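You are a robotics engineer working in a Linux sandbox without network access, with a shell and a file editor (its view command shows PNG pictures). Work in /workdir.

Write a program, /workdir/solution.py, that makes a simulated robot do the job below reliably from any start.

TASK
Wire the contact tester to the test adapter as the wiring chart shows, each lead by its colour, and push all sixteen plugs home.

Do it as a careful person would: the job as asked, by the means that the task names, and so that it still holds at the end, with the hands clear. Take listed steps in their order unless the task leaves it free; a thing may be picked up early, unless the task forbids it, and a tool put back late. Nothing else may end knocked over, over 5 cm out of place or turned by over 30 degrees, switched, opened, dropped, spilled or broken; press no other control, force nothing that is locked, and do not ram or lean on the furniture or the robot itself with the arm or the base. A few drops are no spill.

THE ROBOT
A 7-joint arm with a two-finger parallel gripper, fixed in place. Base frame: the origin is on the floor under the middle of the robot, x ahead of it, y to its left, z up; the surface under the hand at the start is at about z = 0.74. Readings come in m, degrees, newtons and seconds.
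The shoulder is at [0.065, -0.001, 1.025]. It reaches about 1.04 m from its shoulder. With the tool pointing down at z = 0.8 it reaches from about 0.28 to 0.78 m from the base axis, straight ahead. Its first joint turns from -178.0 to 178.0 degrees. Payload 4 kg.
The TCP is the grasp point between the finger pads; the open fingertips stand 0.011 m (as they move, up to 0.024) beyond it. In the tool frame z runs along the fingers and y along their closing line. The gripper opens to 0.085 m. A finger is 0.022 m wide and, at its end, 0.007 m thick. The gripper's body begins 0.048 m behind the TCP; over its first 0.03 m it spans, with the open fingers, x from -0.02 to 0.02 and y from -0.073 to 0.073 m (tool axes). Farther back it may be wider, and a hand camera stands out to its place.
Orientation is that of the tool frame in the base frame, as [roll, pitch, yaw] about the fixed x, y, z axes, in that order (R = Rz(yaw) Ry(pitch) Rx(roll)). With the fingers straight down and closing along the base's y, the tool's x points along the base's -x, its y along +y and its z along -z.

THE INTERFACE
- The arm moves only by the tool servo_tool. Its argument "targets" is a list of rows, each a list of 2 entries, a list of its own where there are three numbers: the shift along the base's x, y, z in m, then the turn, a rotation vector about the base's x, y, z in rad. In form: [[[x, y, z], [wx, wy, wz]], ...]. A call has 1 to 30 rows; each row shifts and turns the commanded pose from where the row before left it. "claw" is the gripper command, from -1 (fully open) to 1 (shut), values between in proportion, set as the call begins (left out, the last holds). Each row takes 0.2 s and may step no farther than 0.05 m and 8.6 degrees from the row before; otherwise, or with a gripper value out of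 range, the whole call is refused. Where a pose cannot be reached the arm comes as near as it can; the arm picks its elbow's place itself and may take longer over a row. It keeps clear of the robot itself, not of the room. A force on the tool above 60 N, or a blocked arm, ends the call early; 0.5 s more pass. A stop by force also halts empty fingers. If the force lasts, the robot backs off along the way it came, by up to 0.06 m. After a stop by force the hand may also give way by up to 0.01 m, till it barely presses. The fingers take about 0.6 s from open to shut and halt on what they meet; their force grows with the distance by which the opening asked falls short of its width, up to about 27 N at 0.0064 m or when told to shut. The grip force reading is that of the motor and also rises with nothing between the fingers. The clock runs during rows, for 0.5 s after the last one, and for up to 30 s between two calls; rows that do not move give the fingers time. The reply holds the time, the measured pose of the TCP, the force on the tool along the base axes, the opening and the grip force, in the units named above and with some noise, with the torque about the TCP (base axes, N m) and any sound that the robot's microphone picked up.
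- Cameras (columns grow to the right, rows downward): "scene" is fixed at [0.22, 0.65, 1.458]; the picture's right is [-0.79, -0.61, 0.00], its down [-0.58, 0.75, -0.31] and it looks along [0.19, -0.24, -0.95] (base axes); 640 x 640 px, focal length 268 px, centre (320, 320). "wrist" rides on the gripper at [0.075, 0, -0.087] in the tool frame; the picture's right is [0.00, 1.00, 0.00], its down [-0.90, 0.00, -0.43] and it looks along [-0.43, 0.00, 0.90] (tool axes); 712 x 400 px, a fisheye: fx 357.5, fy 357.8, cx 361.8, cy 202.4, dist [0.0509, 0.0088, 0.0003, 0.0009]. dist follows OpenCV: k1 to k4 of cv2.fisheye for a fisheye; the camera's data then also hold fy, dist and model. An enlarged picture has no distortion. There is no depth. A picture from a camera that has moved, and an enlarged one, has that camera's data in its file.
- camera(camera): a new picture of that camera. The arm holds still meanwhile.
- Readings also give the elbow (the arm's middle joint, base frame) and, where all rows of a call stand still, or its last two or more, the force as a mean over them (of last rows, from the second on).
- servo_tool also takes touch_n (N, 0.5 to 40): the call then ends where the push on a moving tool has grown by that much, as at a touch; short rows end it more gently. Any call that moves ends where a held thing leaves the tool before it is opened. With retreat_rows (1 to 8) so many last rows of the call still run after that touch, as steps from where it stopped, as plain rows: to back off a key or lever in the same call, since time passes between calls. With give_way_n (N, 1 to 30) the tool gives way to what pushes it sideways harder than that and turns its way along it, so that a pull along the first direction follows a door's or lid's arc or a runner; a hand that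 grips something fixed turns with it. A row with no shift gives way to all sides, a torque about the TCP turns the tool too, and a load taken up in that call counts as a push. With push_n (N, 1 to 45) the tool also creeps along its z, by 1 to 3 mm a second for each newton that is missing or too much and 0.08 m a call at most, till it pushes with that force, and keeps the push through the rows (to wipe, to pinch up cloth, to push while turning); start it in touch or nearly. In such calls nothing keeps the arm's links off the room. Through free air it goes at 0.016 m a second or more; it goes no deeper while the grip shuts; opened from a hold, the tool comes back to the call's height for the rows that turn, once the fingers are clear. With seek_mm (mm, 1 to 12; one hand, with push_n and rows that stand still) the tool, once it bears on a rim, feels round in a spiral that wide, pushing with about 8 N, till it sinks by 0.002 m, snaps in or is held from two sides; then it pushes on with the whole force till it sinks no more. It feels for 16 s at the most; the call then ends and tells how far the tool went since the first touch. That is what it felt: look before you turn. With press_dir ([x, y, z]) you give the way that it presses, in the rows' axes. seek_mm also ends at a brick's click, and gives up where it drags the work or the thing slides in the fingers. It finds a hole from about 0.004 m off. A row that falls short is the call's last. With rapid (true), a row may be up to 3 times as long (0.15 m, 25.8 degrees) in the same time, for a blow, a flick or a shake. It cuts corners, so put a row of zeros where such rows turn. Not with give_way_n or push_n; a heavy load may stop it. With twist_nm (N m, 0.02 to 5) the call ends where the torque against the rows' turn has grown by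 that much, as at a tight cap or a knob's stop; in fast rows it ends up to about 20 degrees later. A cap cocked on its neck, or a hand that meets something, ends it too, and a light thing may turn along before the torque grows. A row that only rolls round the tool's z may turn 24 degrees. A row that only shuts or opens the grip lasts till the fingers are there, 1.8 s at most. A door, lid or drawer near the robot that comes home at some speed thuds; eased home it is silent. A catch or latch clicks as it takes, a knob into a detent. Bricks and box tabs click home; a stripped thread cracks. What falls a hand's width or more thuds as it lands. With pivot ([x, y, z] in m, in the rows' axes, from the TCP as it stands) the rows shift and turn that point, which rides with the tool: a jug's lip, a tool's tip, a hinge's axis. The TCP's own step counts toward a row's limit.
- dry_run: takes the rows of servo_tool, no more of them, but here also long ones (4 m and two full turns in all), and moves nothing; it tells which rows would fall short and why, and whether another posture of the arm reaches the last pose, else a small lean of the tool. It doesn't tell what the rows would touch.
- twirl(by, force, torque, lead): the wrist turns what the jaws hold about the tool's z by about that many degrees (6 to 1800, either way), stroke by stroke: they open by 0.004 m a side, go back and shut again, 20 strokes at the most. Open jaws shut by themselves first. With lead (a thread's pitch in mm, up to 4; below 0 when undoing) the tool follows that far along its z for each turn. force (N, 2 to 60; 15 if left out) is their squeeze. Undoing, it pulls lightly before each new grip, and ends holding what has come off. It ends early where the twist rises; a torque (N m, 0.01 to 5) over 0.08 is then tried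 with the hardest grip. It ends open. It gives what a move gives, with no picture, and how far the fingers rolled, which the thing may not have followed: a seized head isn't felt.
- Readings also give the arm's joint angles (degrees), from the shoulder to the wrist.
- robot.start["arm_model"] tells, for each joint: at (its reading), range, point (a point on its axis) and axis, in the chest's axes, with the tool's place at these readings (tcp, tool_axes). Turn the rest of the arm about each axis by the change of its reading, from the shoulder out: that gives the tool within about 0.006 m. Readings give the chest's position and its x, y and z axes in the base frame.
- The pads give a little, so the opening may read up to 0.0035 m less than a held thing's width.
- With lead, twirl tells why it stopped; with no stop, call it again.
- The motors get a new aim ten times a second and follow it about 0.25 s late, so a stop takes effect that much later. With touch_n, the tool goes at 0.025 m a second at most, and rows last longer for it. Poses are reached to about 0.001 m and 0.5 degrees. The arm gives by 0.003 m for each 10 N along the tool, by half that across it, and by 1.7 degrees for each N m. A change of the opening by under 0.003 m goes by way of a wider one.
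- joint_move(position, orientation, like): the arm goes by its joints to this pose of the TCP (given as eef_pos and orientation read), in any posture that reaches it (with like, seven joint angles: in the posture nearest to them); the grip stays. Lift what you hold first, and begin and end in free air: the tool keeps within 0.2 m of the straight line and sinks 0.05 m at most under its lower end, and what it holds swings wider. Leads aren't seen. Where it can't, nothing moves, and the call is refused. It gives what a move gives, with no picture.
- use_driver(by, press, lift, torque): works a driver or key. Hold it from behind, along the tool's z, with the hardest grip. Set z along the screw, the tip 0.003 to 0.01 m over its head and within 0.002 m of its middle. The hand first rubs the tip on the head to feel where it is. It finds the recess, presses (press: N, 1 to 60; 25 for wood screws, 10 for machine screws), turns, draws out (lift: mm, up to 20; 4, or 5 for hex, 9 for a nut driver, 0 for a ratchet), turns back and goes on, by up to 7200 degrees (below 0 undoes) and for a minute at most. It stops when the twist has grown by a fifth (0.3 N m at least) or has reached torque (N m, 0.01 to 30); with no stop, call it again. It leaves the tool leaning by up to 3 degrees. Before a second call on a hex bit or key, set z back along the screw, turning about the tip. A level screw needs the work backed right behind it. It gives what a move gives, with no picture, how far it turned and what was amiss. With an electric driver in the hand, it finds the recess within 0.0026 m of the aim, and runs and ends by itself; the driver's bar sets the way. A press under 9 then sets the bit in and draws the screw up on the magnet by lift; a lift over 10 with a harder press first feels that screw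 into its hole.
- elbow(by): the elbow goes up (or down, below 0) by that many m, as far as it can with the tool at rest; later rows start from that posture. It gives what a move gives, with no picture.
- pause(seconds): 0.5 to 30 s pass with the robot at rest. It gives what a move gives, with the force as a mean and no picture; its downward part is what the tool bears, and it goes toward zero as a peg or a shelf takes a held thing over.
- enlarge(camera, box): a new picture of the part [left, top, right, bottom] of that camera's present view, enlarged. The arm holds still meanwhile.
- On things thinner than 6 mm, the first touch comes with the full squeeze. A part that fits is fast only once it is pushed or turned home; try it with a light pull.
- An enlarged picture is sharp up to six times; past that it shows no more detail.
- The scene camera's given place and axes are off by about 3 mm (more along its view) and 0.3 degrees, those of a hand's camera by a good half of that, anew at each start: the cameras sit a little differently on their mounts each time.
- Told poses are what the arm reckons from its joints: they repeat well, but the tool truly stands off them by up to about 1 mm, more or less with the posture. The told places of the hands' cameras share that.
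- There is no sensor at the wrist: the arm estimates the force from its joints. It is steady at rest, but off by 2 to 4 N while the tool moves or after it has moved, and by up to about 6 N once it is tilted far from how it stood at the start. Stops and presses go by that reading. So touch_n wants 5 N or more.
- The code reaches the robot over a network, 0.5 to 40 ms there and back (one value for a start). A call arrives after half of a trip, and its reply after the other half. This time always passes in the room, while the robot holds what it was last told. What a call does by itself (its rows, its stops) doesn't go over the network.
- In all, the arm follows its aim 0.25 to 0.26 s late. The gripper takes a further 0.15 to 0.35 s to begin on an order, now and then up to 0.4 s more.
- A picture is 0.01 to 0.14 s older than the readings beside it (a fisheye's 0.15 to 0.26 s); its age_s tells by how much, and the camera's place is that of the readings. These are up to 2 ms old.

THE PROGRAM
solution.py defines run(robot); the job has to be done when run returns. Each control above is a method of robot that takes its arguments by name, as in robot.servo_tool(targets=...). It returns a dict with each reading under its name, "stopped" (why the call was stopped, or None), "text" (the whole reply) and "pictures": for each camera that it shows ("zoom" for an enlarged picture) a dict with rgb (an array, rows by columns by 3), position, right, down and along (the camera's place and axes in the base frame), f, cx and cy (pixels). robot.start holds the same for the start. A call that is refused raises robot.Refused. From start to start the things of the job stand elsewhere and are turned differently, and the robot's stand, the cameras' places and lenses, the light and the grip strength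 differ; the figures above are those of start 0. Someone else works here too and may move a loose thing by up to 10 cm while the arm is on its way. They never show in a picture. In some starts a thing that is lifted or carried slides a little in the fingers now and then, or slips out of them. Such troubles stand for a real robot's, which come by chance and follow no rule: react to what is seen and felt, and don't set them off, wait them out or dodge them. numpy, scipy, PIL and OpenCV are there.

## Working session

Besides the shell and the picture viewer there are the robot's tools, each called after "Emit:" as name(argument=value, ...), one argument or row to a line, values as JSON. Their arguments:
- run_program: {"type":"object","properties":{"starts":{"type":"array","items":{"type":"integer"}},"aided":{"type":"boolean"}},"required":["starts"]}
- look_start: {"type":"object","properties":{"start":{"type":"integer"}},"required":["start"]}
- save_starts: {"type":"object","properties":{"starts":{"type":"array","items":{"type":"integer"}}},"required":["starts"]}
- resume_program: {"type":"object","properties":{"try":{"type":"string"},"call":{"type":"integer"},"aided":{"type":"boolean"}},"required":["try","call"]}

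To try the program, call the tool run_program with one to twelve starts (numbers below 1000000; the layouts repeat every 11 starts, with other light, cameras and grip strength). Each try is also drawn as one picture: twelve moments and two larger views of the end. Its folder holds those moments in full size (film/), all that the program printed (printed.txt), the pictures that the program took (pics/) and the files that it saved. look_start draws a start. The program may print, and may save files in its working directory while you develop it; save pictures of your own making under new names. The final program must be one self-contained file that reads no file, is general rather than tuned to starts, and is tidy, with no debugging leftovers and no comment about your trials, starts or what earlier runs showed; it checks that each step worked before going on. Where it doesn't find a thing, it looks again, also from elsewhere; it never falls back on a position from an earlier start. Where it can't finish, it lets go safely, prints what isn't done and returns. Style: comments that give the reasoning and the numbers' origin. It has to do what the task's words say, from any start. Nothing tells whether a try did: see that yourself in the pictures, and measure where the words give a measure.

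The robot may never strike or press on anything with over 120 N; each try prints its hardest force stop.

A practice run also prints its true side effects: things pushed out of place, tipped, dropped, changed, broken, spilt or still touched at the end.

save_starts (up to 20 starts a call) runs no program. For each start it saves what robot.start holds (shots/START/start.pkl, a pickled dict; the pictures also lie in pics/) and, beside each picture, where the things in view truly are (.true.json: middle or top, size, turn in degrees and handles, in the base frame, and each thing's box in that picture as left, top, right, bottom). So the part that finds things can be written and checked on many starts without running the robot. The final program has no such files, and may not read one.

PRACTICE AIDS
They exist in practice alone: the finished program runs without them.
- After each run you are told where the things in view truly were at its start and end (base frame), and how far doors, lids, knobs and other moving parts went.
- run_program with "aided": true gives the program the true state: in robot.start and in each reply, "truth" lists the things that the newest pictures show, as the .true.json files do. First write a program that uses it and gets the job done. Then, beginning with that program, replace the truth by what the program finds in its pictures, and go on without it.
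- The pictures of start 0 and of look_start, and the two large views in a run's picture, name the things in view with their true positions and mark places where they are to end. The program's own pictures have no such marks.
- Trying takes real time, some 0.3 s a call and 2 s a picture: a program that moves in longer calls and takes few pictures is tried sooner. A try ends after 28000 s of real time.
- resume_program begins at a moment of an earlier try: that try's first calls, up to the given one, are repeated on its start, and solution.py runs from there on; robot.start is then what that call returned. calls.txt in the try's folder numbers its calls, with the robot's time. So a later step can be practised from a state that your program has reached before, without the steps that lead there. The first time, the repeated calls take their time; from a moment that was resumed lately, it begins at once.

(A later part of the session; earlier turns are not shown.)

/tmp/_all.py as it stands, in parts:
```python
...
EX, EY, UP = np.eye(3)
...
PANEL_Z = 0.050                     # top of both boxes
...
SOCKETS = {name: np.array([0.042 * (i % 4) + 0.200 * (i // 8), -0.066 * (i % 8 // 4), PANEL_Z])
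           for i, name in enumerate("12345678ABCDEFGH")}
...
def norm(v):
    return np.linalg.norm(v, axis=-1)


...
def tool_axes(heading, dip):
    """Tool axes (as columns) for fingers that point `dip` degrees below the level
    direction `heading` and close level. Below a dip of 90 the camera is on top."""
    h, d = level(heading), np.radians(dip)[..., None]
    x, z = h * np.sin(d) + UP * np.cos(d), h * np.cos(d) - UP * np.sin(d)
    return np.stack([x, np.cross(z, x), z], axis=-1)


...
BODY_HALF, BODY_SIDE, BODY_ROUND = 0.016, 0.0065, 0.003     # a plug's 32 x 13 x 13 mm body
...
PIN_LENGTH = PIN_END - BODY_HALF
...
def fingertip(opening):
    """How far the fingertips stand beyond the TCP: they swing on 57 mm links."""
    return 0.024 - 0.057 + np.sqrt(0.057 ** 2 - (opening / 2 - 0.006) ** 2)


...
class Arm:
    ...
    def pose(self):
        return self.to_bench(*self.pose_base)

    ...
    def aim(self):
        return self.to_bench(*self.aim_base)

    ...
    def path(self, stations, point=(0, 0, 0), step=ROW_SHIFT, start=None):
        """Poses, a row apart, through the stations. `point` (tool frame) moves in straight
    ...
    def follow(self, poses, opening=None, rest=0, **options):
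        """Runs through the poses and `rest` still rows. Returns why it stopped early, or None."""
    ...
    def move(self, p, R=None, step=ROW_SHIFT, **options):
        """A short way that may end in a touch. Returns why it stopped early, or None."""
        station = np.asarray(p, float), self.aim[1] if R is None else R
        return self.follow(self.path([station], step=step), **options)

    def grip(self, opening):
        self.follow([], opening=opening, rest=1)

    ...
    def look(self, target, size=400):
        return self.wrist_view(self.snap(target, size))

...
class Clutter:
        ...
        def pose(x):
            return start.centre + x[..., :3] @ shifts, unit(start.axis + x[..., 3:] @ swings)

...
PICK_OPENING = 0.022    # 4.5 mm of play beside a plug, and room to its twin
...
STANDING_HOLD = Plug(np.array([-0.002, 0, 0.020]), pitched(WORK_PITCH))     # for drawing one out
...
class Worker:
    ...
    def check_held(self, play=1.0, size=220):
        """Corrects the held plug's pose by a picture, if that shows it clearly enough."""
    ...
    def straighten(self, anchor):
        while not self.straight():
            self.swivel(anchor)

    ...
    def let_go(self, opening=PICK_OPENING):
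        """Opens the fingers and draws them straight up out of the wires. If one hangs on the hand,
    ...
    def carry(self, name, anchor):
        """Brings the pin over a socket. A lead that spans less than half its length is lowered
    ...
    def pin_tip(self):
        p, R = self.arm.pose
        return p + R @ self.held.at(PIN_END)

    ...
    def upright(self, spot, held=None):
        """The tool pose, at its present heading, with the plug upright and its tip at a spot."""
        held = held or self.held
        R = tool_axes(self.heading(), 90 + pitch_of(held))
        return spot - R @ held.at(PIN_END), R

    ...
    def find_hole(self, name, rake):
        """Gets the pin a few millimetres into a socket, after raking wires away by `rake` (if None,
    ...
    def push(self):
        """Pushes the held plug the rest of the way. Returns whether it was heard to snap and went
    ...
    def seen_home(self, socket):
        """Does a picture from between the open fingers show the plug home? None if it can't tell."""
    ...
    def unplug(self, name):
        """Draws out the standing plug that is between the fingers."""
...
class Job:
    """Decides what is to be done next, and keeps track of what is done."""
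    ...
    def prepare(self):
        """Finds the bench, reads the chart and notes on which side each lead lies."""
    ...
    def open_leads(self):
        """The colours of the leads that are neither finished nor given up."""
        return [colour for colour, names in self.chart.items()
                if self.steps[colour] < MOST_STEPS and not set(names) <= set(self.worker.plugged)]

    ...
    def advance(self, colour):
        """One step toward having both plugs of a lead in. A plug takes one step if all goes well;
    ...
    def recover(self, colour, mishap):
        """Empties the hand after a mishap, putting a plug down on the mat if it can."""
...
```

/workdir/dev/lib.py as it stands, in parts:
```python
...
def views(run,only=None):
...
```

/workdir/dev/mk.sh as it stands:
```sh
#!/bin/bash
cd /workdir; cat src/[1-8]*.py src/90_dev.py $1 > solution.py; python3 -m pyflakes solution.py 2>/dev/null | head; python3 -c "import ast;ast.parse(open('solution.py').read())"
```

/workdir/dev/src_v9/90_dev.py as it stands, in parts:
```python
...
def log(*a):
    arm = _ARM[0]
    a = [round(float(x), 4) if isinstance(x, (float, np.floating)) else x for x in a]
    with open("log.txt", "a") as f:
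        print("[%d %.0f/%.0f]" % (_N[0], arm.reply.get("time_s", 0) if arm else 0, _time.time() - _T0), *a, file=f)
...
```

View /workdir/pics/b.png

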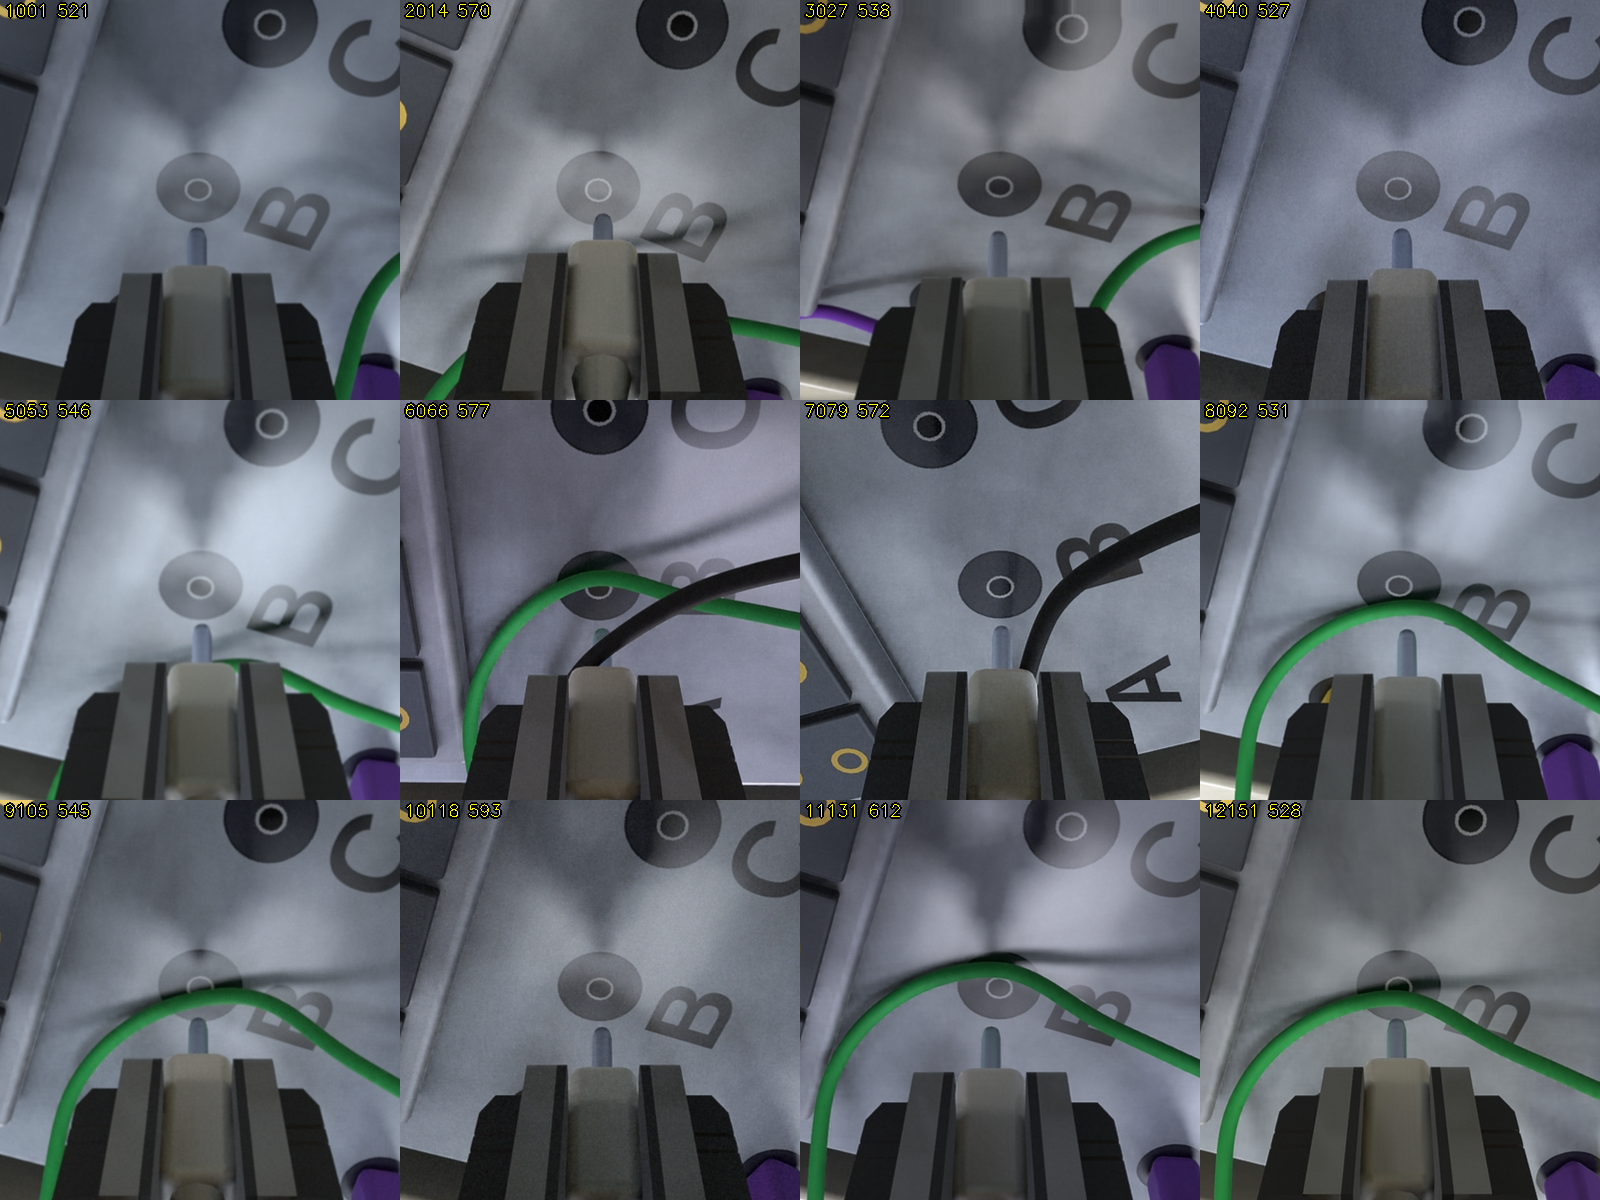

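View /workdir/pics/a.png

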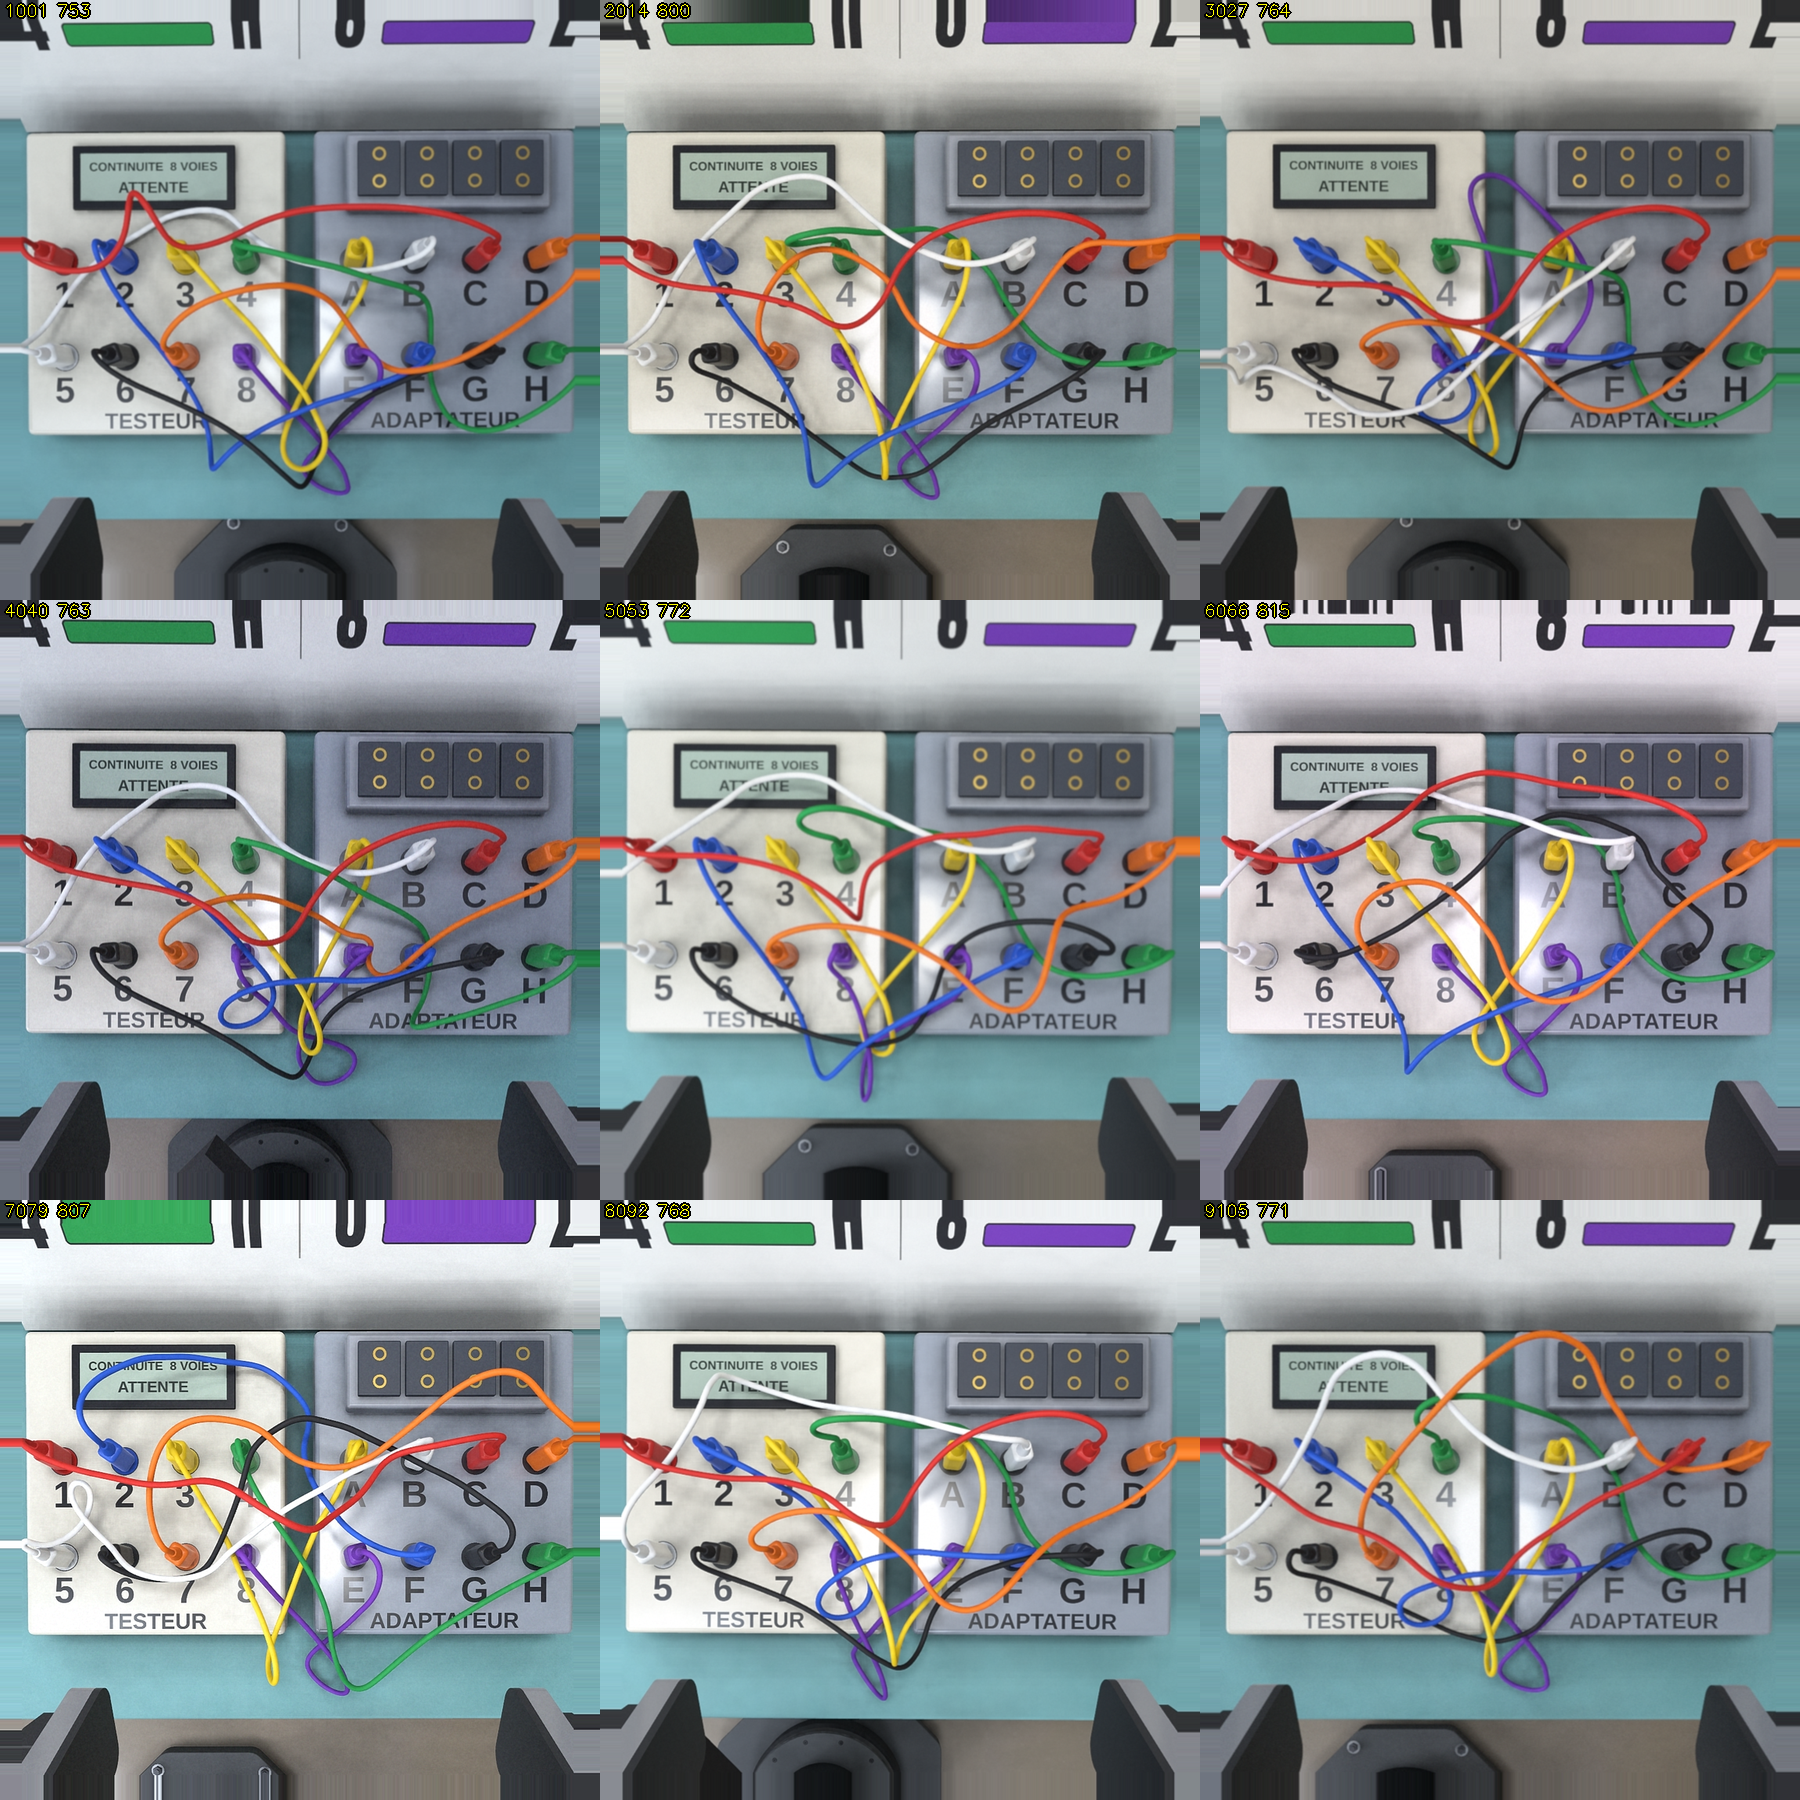

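```bash
cd /workdir/dev; cat > /tmp/q.py <<'E'
from lib import *
V=views('036_start140',set(range(500,560)))
v=V[max(V)]
for t in v.d['truth']: print(str(t)[:200])
E
cp /tmp/q.py q.py; python3 q.py; sed -n '/^def wire_across/,/^def /p' ../src/*.py; cat rep.py
```

```text
{'name': 'red test lead', 'centre': [0.818, -0.028, 0.743], 'corners': [[0.866, -0.095, 0.742], [0.886, -0.073, 0.742], [0.763, 0.052, 0.746], [0.735, 0.023, 0.746]], 'top_z': 0.747}
{'name': 'red test plug', 'centre': [0.715, 0.042, 0.746], 'size': [0.013, 0.013, 0.06], 'yaw': 140.0, 'tilt': 90, 'foot_top_z': [0.74, 0.753]}
{'name': 'red test plug', 'centre': [0.743, 0.071, 0.746], 'size': [0.013, 0.013, 0.06], 'yaw': -175.0, 'tilt': 90, 'foot_top_z': [0.74, 0.753]}
{'name': 'blue test lead', 'centre': [0.466, 0.253, 0.84], 'corners': [[0.554, 0.179, 0.843], [0.459, 0.368, 0.83], [0.449, 0.349, 0.852], [0.546, 0.18, 0.851]], 'top_z': 0.857}
{'name': 'blue test plug', 'centre': [0.459, 0.368, 0.802], 'size': [0.013, 0.013, 0.06], 'yaw': -9.0, 'tilt': 0, 'foot_top_z': [0.772, 0.832]}
{'name': 'blue test plug', 'centre': [0.554, 0.18, 0.802], 'size': [0.013, 0.013, 0.06], 'yaw': 25.0, 'tilt': 0, 'foot_top_z': [0.772, 0.832]}
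{'name': 'yellow test lead', 'centre': [0.489, 0.243, 0.841], 'corners': [[0.543, 0.228, 0.846], [0.571, 0.257, 0.83], [0.488, 0.339, 0.834], [0.434, 0.19, 0.828]], 'top_z': 0.853}
{'name': 'yellow test plug', 'centre': [0.571, 0.257, 0.802], 'size': [0.013, 0.013, 0.06], 'yaw': -46.0, 'tilt': 0, 'foot_top_z': [0.772, 0.832]}
{'name': 'yellow test plug', 'centre': [0.488, 0.339, 0.802], 'size': [0.013, 0.013, 0.06], 'yaw': -45.0, 'tilt': 0, 'foot_top_z': [0.772, 0.832]}
{'name': 'green test lead', 'centre': [0.558, 0.196, 0.836], 'corners': [[0.614, 0.119, 0.847], [0.518, 0.309, 0.83], [0.514, 0.309, 0.855], [0.553, 0.117, 0.829]], 'top_z': 0.872}
{'name': 'green test plug', 'centre': [0.613, 0.121, 0.802], 'size': [0.013, 0.013, 0.06], 'yaw': 115.0, 'tilt': 0, 'foot_top_z': [0.772, 0.832]}
{'name': 'green test plug', 'centre': [0.518, 0.309, 0.802], 'size': [0.013, 0.013, 0.06], 'yaw': -25.0, 'tilt': 0, 'foot_top_z': [0.772, 0.832]}
{'name': 'white test lead', 'centre': [0.496, 0.322, 0.856], 'corners': [[0.601, 0.227, 0.847], [0.601, 0.227, 0.834], [0.404, 0.373, 0.872], [0.379, 0.355, 0.855]], 'top_z': 0.873}
{'name': 'white test plug', 'centre': [0.383, 0.351, 0.802], 'size': [0.013, 0.013, 0.06], 'yaw': -10.0, 'tilt': 0, 'foot_top_z': [0.772, 0.832]}
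{'name': 'white test plug', 'centre': [0.601, 0.227, 0.802], 'size': [0.013, 0.013, 0.06], 'yaw': 65.0, 'tilt': 1, 'foot_top_z': [0.772, 0.832]}
{'name': 'black test lead', 'centre': [0.472, 0.214, 0.841], 'corners': [[0.583, 0.15, 0.847], [0.583, 0.151, 0.83], [0.413, 0.322, 0.843], [0.405, 0.314, 0.841]], 'top_z': 0.865}
def wire_across(view, socket):
    """Does a wire cross the bare panel round a socket's ring? The held pin hides the far side."""
    edges = edge_map(view, 0.0003 * view.scale(socket))
    px = view.pixel(socket + (RING_R + 0.002) * level(heading_of(view.place - socket) + np.arange(-150, 151)))
    return np.hypot(*(norm(sample(gradient, px)) for gradient in edges)).max() > 3.5


GAPS = np.arange(-0.001, 0.014, 0.00025)    # under a standing plug; it pops out at about 11 mm
HOME_GAP, PROUD_GAP = 0.0006, 0.0014        # views are good to 0.5 mm; a pinched wire leaves 2 mm


def seat_profile(view, socket, play):
def rep(f,a,b):
    f='/workdir/src/'+f; s=open(f).read()
    assert s.count(a)==1,(f,s.count(a),a[:80])
    open(f,'w').write(s.replace(a,b))
def between(f,a,z,b):
    "replaces from a up to (not including) z"
    f='/workdir/src/'+f; s=open(f).read()
    assert s.count(a)==1,(f,s.count(a),a[:80])
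    i=s.index(a); j=s.index(z,i+1) if z else len(s)
    open(f,'w').write(s[:i]+b+s[j:])
```

```bash
cd /workdir/dev; cat > e17.py <<'E'


def tz(arm, socket, colour="red"):
    arm.look(socket + 0.005 * UP, 220)
    b = arm.origin + arm.frame @ socket
    t = [t for t in arm.robot.truth or [] if t["name"] == colour + " test plug" and norm(np.array(t["centre"][:2]) - b[:2]) < 0.01]
    return (round((t[0]["centre"][2] - 0.802) * 1000), t[0]["tilt"]) if t else (9, 0)


def stroke(w, socket, heading, way, opening, lift):
    arm = w.arm
    R = tool_axes(heading, 90.0)
    low = socket + (fingertip(opening) - 0.001) * UP
    start, end = low - 0.017 * way * R[:, 0], low + (0.004 if lift else 0.012) * way * R[:, 0]
    arm.follow(arm.path([(start + 0.012 * UP, R)], step=0.008) + arm.path([(start, R), (end, R)], step=0.003, start=(start + 0.012 * UP, R)), opening=opening)
    log("   stroke", (arm.pose[0] - end) * 1000, arm.force, arm.heard)
    if lift:
        arm.grip(0)
        o = arm.opening
        arm.move(end + 0.004 * UP, step=0.002)
        log("   lifted", o, (arm.pose[0] - end) * 1000, arm.force, arm.heard)
        arm.move(end, step=0.002)
        arm.grip(opening)
    arm.move(end + 0.012 * UP, step=0.006)
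    arm.move(low + 0.012 * UP, step=0.006)


def light(w, socket):
    arm = w.arm
    home = socket + (2 * BODY_HALF + fingertip(0.009)) * UP
    arm.move(home + 0.016 * UP, tool_axes(w.heading(), 90.0), step=0.01)
    arm.grip(0.009)
    arm.move(home - 0.017 * UP, step=0.0025, touch_n=28)
    out = [arm.pose[0][2] - home[2]]; heard = arm.heard
    arm.move(home - 0.002 * UP); out.append(arm.pose[0][2] - home[2])
    arm.move(home - 0.001 * UP); out.append(arm.pose[0][2] - home[2])
    arm.move(home + 0.006 * UP)
    arm.move(home - 0.006 * UP, step=0.001, touch_n=6); out.append(arm.pose[0][2] - home[2])
    log("  LIGHT", (np.array(out) * 1000).round(1), heard)
    arm.move(arm.pose[0] + 0.003 * UP)
    arm.grip(PICK_OPENING)
    arm.move(*w.upright(socket - PIN_LENGTH * UP, STANDING_HOLD), step=0.008)


def trials(w, colour, name, anchor, rake=None):
    arm = w.arm
    w.straighten(None); w.carry(name, None)
    socket = w.find_hole(name, 0)
    if socket is None: socket = SOCKETS[name]
    v = int(arm.origin[0] * 1e5)
    for k in range(7):
        if k:
            way = (-0.024 if k % 2 else 0.024) * EX
            arm.follow(arm.path([w.upright(socket + 0.02 * UP), w.upright(socket + 0.02 * UP + way), w.upright(socket + 0.001 * UP + way), w.upright(socket + 0.001 * UP)], step=0.006), rest=1)
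            for _ in range(2): arm.move(arm.aim[0] - 0.8 * (w.pin_tip() - socket) * [1, 1, 0])
            arm.move(arm.aim[0] - 0.02 * UP, step=0.0025, touch_n=8)
            if w.pin_tip()[2] > PANEL_Z - 0.004:
                log("missed")
                if w.find_hole(name, 0) is None: return
        felt = w.push()
        d = (w.pin_tip()[2] - PANEL_Z) * 1000
        arm.grip(PICK_OPENING)
        w.plugged[name], w.held = colour, None
        w.seen_home(socket)
        log("TRIAL", k, "felt", felt, d, tz(arm, socket))
        light(w, socket)
        w.seen_home(socket)
        z = tz(arm, socket)
        log("  PRESSED", z)
        heading = w.heading()
        for j in range(2):
            if z[0] < 1: break
            v += 1
            opening, lift = [(0.022, False), (0.017, False), (0.02, True)][2 if j else v % 3]
            for way in (1, -1):
                stroke(w, socket, heading, way, opening, lift)
                z = tz(arm, socket)
                log("  FORK", opening, lift, way, z)
        arm.grip(PICK_OPENING)
        arm.move(*w.upright(socket - PIN_LENGTH * UP, STANDING_HOLD), step=0.008)
        if k < 6:
            w.unplug(name)
            arm.move(*w.upright(socket + 0.016 * UP), step=0.015, rest=2)
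            w.check_held(0.6, 270)
    w.let_go()


def run(robot):
    job = Job(robot)
    job.prepare()
    job.chart["red"] = ("1", "B")
    for c in ("yellow", "green", "red"):
        if c == "red": job.worker.insert = lambda *a, **k: trials(job.worker, *a, **k)
        for i in range(4):
            if c not in job.open_leads() or "B" in job.worker.plugged: break
            try: job.advance(c)
            except job.mishaps as m:
                job.recover(c, m)
                if c == "red": return
E
./mk.sh dev/e17.py
```

```text
(no output)
```

Emit:
run_program(
  starts=[12151,9105,8092,11131,6066,2014,5053,139],
  aided=true,
)

```text
start 12151: the program ran to its end; ended at 802 s after 419 calls; force stops 0; side effects: none; picture: runs/038_start12151/film.png
truly, at the start (base frame, m): red test lead middle [0.697, -0.047, 0.743]; red test plug middle [0.588, 0.011, 0.746], turned 143.0 degrees; red test plug middle [0.611, 0.044, 0.746], turned 129.0 degrees; blue test lead middle [0.218, 0.55, 0.743]; blue test plug middle [0.27, 0.437, 0.746], turned 126.0 degrees; blue test plug middle [0.303, 0.46, 0.746], turned 123.0 degrees; yellow test lead middle [0.771, 0.026, 0.743]; yellow test plug middle [0.7, 0.126, 0.746], turned 119.0 degrees; yellow test plug middle [0.732, 0.144, 0.746], turned 114.0 degrees; green test lead middle [0.096, 0.421, 0.743]; green test plug middle [0.165, 0.318, 0.746], turned 139.0 degrees; green test plug middle [0.194, 0.345, 0.746], turned 129.0 degrees; white test lead middle [0.243, 0.627, 0.743]; white test plug middle [0.319, 0.529, 0.746], turned 143.0 degrees; white test plug middle [0.346, 0.559, 0.746], turned 133.0 degrees; black test lead middle [0.607, -0.1, 0.743]
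truly, at the end (base frame, m): red test lead middle [0.508, 0.071, 0.823]; red test plug middle [0.494, 0.192, 0.802], turned -76.0 degrees; blue test lead middle [0.218, 0.55, 0.743]; blue test plug middle [0.27, 0.437, 0.746], turned 126.0 degrees; blue test plug middle [0.303, 0.46, 0.746], turned 123.0 degrees; yellow test lead middle [0.394, 0.226, 0.815]; yellow test plug middle [0.465, 0.221, 0.802], turned -52.0 degrees; yellow test plug middle [0.382, 0.303, 0.802], turned -45.0 degrees; green test lead middle [0.455, 0.197, 0.834]; green test plug middle [0.507, 0.086, 0.802], turned -65.0 degrees; green test plug middle [0.412, 0.274, 0.802], turned -25.0 degrees; white test lead middle [0.243, 0.627, 0.743]; white test plug middle [0.319, 0.529, 0.746], turned 143.0 degrees; white test plug middle [0.346, 0.559, 0.746], turned 133.0 degrees; black test lead middle [0.607, -0.1, 0.743]; black test plug middle [0.509, -0.025, 0.746], turned 140.0 degrees

start 9105: the program ran to its end; ended at 981 s after 560 calls; force stops 0; side effects: none; picture: runs/038_start9105/film.png
truly, at the start (base frame, m): red test lead middle [0.818, -0.028, 0.743]; red test plug middle [0.715, 0.042, 0.746], turned 140.0 degrees; red test plug middle [0.743, 0.071, 0.746], turned 132.0 degrees; blue test lead middle [0.323, 0.58, 0.743]; blue test plug middle [0.377, 0.469, 0.746], turned 127.0 degrees; blue test plug middle [0.41, 0.492, 0.746], turned 124.0 degrees; yellow test lead middle [0.911, 0.066, 0.743]; yellow test plug middle [0.818, 0.148, 0.746], turned 141.0 degrees; yellow test plug middle [0.849, 0.174, 0.746], turned 127.0 degrees; green test lead middle [0.164, 0.432, 0.743]; green test plug middle [0.258, 0.351, 0.746], turned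 164.0 degrees; green test plug middle [0.279, 0.386, 0.746], turned 147.0 degrees; white test lead middle [0.387, 0.675, 0.743]; white test plug middle [0.442, 0.564, 0.746], turned 132.0 degrees; white test plug middle [0.475, 0.587, 0.746], turned 122.0 degrees; black test lead middle [0.696, -0.094, 0.743]
truly, at the end (base frame, m): red test lead middle [0.607, 0.103, 0.8]; red test plug middle [0.6, 0.227, 0.806], turned -81.0 degrees; red test plug middle [0.746, 0.005, 0.746], turned 69.0 degrees; blue test lead middle [0.323, 0.58, 0.743]; blue test plug middle [0.377, 0.469, 0.746], turned 129.0 degrees; blue test plug middle [0.41, 0.492, 0.746], turned 124.0 degrees; yellow test lead middle [0.509, 0.263, 0.803]; yellow test plug middle [0.571, 0.257, 0.802], turned 38.0 degrees; yellow test plug middle [0.489, 0.339, 0.802], turned -45.0 degrees; green test lead middle [0.574, 0.222, 0.831]; green test plug middle [0.613, 0.121, 0.802], turned -67.0 degrees; green test plug middle [0.518, 0.309, 0.802], turned -25.0 degrees; white test lead middle [0.387, 0.675, 0.743]; white test plug middle [0.442, 0.564, 0.746], turned 132.0 degrees; white test plug middle [0.475, 0.587, 0.746], turned 122.0 degrees; black test lead middle [0.696, -0.094, 0.743]

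start 8092: the program ran to its end; ended at 925 s after 519 calls; force stops 0; side effects: none; picture: runs/038_start8092/film.png
truly, at the start (base frame, m): red test lead middle [0.697, -0.047, 0.743]; red test plug middle [0.588, 0.011, 0.746], turned 143.0 degrees; red test plug middle [0.611, 0.044, 0.746], turned 129.0 degrees; blue test lead middle [0.218, 0.55, 0.743]; blue test plug middle [0.27, 0.437, 0.746], turned 126.0 degrees; blue test plug middle [0.303, 0.46, 0.746], turned 123.0 degrees; yellow test lead middle [0.771, 0.026, 0.743]; yellow test plug middle [0.7, 0.126, 0.746], turned 119.0 degrees; yellow test plug middle [0.732, 0.143, 0.746], turned 114.0 degrees; green test lead middle [0.096, 0.421, 0.743]; green test plug middle [0.165, 0.318, 0.746], turned 139.0 degrees; green test plug middle [0.194, 0.345, 0.746], turned 129.0 degrees; white test lead middle [0.243, 0.627, 0.743]; white test plug middle [0.319, 0.529, 0.746], turned 143.0 degrees; white test plug middle [0.347, 0.559, 0.746], turned 133.0 degrees; black test lead middle [0.607, -0.1, 0.743]
truly, at the end (base frame, m): red test lead middle [0.509, 0.07, 0.822]; red test plug middle [0.618, -0.003, 0.746], turned -117.0 degrees; red test plug middle [0.494, 0.192, 0.802], turned -81.0 degrees; blue test lead middle [0.218, 0.55, 0.743]; blue test plug middle [0.27, 0.437, 0.746], turned 126.0 degrees; blue test plug middle [0.303, 0.46, 0.746], turned 123.0 degrees; yellow test lead middle [0.39, 0.222, 0.818]; yellow test plug middle [0.465, 0.221, 0.803], turned -55.0 degrees; yellow test plug middle [0.383, 0.303, 0.802], turned -45.0 degrees; green test lead middle [0.459, 0.192, 0.83]; green test plug middle [0.507, 0.086, 0.802], turned -68.0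 degrees; green test plug middle [0.412, 0.274, 0.802], turned -25.0 degrees; white test lead middle [0.243, 0.627, 0.743]; white test plug middle [0.319, 0.529, 0.746], turned 143.0 degrees; white test plug middle [0.347, 0.559, 0.746], turned 133.0 degrees; black test lead middle [0.607, -0.1, 0.743]

start 11131: the program ran to its end; ended at 952 s after 547 calls; force stops 0; side effects: none; picture: runs/038_start11131/film.png
truly, at the start (base frame, m): red test lead middle [0.738, 0.087, 0.743]; red test plug middle [0.639, 0.161, 0.746], turned -54.0 degrees; red test plug middle [0.666, 0.188, 0.746], turned 137.0 degrees; blue test lead middle [0.253, 0.738, 0.743]; blue test plug middle [0.302, 0.627, 0.746], turned 62.0 degrees; blue test plug middle [0.338, 0.646, 0.746], turned 54.0 degrees; yellow test lead middle [0.874, 0.239, 0.743]; yellow test plug middle [0.759, 0.285, 0.746], turned 161.0 degrees; yellow test plug middle [0.779, 0.319, 0.746], turned 147.0 degrees; green test lead middle [0.128, 0.634, 0.743]; green test plug middle [0.172, 0.518, 0.746], turned 126.0 degrees; green test plug middle [0.207, 0.539, 0.746], turned 116.0 degrees; white test lead middle [0.26, 0.76, 0.745]; white test plug middle [0.371, 0.702, 0.746], turned 9.0 degrees; white test plug middle [0.381, 0.74, 0.746], turned 47.0 degrees; black test lead middle [0.705, 0.069, 0.743]
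truly, at the end (base frame, m): red test lead middle [0.532, 0.247, 0.817]; red test plug middle [0.53, 0.368, 0.806], turned -47.0 degrees; red test plug middle [0.658, 0.175, 0.761], turned 72.0 degrees; blue test lead middle [0.253, 0.738, 0.743]; blue test plug middle [0.302, 0.627, 0.746], turned 62.0 degrees; blue test plug middle [0.338, 0.646, 0.746], turned 54.0 degrees; yellow test lead middle [0.423, 0.399, 0.816]; yellow test plug middle [0.5, 0.398, 0.802], turned -44.0 degrees; yellow test plug middle [0.418, 0.48, 0.802], turned -135.0 degrees; green test lead middle [0.503, 0.368, 0.823]; green test plug middle [0.542, 0.263, 0.802], turned -68.0 degrees; green test plug middle [0.448, 0.45, 0.802], turned -25.0 degrees; white test lead middle [0.26, 0.76, 0.745]; white test plug middle [0.371, 0.702, 0.746], turned 9.0 degrees; white test plug middle [0.381, 0.74, 0.746], turned 47.0 degrees; black test lead middle [0.666, 0.193, 0.76]

start 6066: the program ran to its end; ended at 851 s after 448 calls; force stops 0; side effects: none; picture: runs/038_start6066/film.png
truly, at the start (base frame, m): red test lead middle [0.772, 0.045, 0.743]; red test plug middle [0.685, 0.132, 0.746], turned -167.0 degrees; red test plug middle [0.715, 0.156, 0.746], turned -171.0 degrees; blue test lead middle [0.258, 0.66, 0.743]; blue test plug middle [0.344, 0.572, 0.746], turned 145.0 degrees; blue test plug middle [0.368, 0.604, 0.746], turned 143.0 degrees; yellow test lead middle [0.965, 0.219, 0.743]; yellow test plug middle [0.864, 0.29, 0.746], turned 147.0 degrees; green test lead middle [0.163, 0.491, 0.742]; green test plug middle [0.265, 0.421, 0.746], turned -136.0 degrees; green test plug middle [0.282, 0.457, 0.746], turned -149.0 degrees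; white test lead middle [0.362, 0.731, 0.743]; white test plug middle [0.457, 0.651, 0.746], turned 156.0 degrees; white test plug middle [0.477, 0.686, 0.746], turned 146.0 degrees; black test lead middle [0.736, 0.006, 0.743]; black test plug middle [0.626, 0.075, 0.746], turned 137.0 degrees
truly, at the end (base frame, m): red test lead middle [0.627, 0.192, 0.815]; red test plug middle [0.6, 0.298, 0.802], turned -11.0 degrees; red test plug middle [0.753, 0.152, 0.746], turned 101.0 degrees; blue test lead middle [0.258, 0.66, 0.743]; blue test plug middle [0.344, 0.572, 0.746], turned 145.0 degrees; blue test plug middle [0.368, 0.604, 0.746], turned 143.0 degrees; yellow test lead middle [0.487, 0.318, 0.83]; yellow test plug middle [0.571, 0.328, 0.802], turned -50.0 degrees; yellow test plug middle [0.488, 0.41, 0.802], turned -45.0 degrees; green test lead middle [0.517, 0.263, 0.83]; green test plug middle [0.518, 0.38, 0.802], turned -25.0 degrees; green test plug middle [0.613, 0.192, 0.802], turned -65.0 degrees; white test lead middle [0.362, 0.731, 0.743]; white test plug middle [0.457, 0.651, 0.746], turned 156.0 degrees; white test plug middle [0.477, 0.686, 0.746], turned 146.0 degrees; black test lead middle [0.717, 0.066, 0.744]

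start 2014: the program ran to its end; ended at 889 s after 490 calls; force stops 1, the hardest at 60 N; side effects: none; picture: runs/038_start2014/film.png
truly, at the start (base frame, m): red test lead middle [0.719, -0.014, 0.744]; red test plug middle [0.652, 0.09, 0.746], turned -164.0 degrees; red test plug middle [0.689, 0.107, 0.746], turned 155.0 degrees; blue test lead middle [0.273, 0.61, 0.743]; blue test plug middle [0.343, 0.508, 0.746], turned 136.0 degrees; blue test plug middle [0.372, 0.536, 0.746], turned 133.0 degrees; yellow test lead middle [0.88, 0.135, 0.743]; yellow test plug middle [0.797, 0.227, 0.746], turned 134.0 degrees; yellow test plug middle [0.831, 0.249, 0.746], turned 120.0 degrees; green test lead middle [0.136, 0.559, 0.743]; green test plug middle [0.189, 0.447, 0.746], turned 130.0 degrees; green test plug middle [0.222, 0.47, 0.746], turned 120.0 degrees; white test lead middle [0.342, 0.727, 0.743]; white test plug middle [0.382, 0.61, 0.746], turned 124.0 degrees; white test plug middle [0.417, 0.629, 0.746], turned 114.0 degrees; black test lead middle [0.699, -0.077, 0.744]
truly, at the end (base frame, m): red test lead middle [0.571, 0.141, 0.787]; red test plug middle [0.565, 0.262, 0.802], turned -77.0 degrees; red test plug middle [0.721, 0.068, 0.746], turned 75.0 degrees; blue test lead middle [0.273, 0.61, 0.743]; blue test plug middle [0.343, 0.508, 0.746], turned 136.0 degrees; blue test plug middle [0.372, 0.536, 0.746], turned 133.0 degrees; yellow test lead middle [0.454, 0.284, 0.827]; yellow test plug middle [0.535, 0.292, 0.802], turned -47.0 degrees; yellow test plug middle [0.453, 0.374, 0.802], turned -45.0 degrees; green test lead middle [0.531, 0.275, 0.829]; green test plug middle [0.578, 0.156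, 0.802], turned -69.0 degrees; green test plug middle [0.483, 0.344, 0.802], turned -25.0 degrees; white test lead middle [0.342, 0.727, 0.743]; white test plug middle [0.382, 0.61, 0.746], turned 124.0 degrees; white test plug middle [0.417, 0.629, 0.746], turned 114.0 degrees; black test lead middle [0.725, -0.02, 0.755]

start 5053: the program ran to its end; ended at 842 s after 433 calls; force stops 0; side effects: none; picture: runs/038_start5053/film.png
truly, at the start (base frame, m): red test lead middle [0.772, 0.053, 0.744]; red test plug middle [0.659, 0.092, 0.746], turned 148.0 degrees; red test plug middle [0.672, 0.131, 0.746], turned 163.0 degrees; blue test lead middle [0.243, 0.679, 0.743]; blue test plug middle [0.293, 0.566, 0.746], turned 124.0 degrees; blue test plug middle [0.326, 0.588, 0.746], turned 122.0 degrees; yellow test lead middle [0.819, 0.161, 0.743]; yellow test plug middle [0.734, 0.251, 0.746], turned 135.0 degrees; yellow test plug middle [0.767, 0.273, 0.746], turned 123.0 degrees; green test lead middle [0.114, 0.592, 0.743]; green test plug middle [0.149, 0.473, 0.746], turned 122.0 degrees; green test plug middle [0.185, 0.49, 0.746], turned 112.0 degrees; white test lead middle [0.3, 0.762, 0.743]; white test plug middle [0.356, 0.652, 0.746], turned 132.0 degrees; white test plug middle [0.388, 0.675, 0.746], turned 122.0 degrees; black test lead middle [0.638, -0.025, 0.743]
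truly, at the end (base frame, m): red test lead middle [0.536, 0.18, 0.803]; red test plug middle [0.53, 0.298, 0.802], turned -96.0 degrees; red test plug middle [0.676, 0.148, 0.746], turned 108.0 degrees; blue test lead middle [0.243, 0.679, 0.743]; blue test plug middle [0.293, 0.566, 0.746], turned 124.0 degrees; blue test plug middle [0.326, 0.588, 0.746], turned 122.0 degrees; yellow test lead middle [0.425, 0.331, 0.816]; yellow test plug middle [0.5, 0.328, 0.802], turned -45.0 degrees; yellow test plug middle [0.418, 0.41, 0.802], turned -45.0 degrees; green test lead middle [0.485, 0.307, 0.84]; green test plug middle [0.542, 0.192, 0.802], turned -66.0 degrees; green test plug middle [0.448, 0.38, 0.802], turned -25.0 degrees; white test lead middle [0.3, 0.762, 0.743]; white test plug middle [0.356, 0.652, 0.746], turned 132.0 degrees; white test plug middle [0.388, 0.675, 0.746], turned 122.0 degrees; black test lead middle [0.638, -0.025, 0.743]

start 139: the program ran to its end; ended at 759 s after 417 calls; force stops 0; side effects: none; picture: runs/038_start139/film.png
truly, at the start (base frame, m): red test lead middle [0.697, -0.047, 0.743]; red test plug middle [0.588, 0.011, 0.746], turned 143.0 degrees; red test plug middle [0.611, 0.044, 0.746], turned 129.0 degrees; blue test lead middle [0.218, 0.55, 0.743]; blue test plug middle [0.27, 0.437, 0.746], turned 126.0 degrees; blue test plug middle [0.303, 0.46, 0.746], turned 123.0 degrees; yellow test lead middle [0.771, 0.026, 0.743]; yellow test plug middle [0.7, 0.126, 0.746], turned 119.0 degrees; yellow test plug middle [0.732, 0.143, 0.746], turned 114.0 degrees; green test lead middle [0.096, 0.421, 0.743]; green test plug middle [0.165, 0.318, 0.746], turned 139.0 degrees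; green test plug middle [0.194, 0.345, 0.746], turned 129.0 degrees; white test lead middle [0.243, 0.627, 0.743]; white test plug middle [0.319, 0.529, 0.746], turned 143.0 degrees; white test plug middle [0.347, 0.559, 0.746], turned 133.0 degrees; black test lead middle [0.607, -0.1, 0.743]
truly, at the end (base frame, m): red test lead middle [0.507, 0.071, 0.824]; red test plug middle [0.614, -0.003, 0.746], turned -115.0 degrees; red test plug middle [0.494, 0.191, 0.802], turned -76.0 degrees; blue test lead middle [0.218, 0.55, 0.743]; blue test plug middle [0.27, 0.437, 0.746], turned 126.0 degrees; blue test plug middle [0.303, 0.46, 0.746], turned 123.0 degrees; yellow test lead middle [0.389, 0.222, 0.814]; yellow test plug middle [0.465, 0.221, 0.802], turned -54.0 degrees; yellow test plug middle [0.382, 0.303, 0.802], turned 135.0 degrees; green test lead middle [0.453, 0.194, 0.837]; green test plug middle [0.507, 0.085, 0.802], turned -65.0 degrees; green test plug middle [0.412, 0.274, 0.802], turned -25.0 degrees; white test lead middle [0.243, 0.627, 0.743]; white test plug middle [0.319, 0.529, 0.746], turned 143.0 degrees; white test plug middle [0.347, 0.559, 0.746], turned 133.0 degrees; black test lead middle [0.607, -0.1, 0.743]
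```

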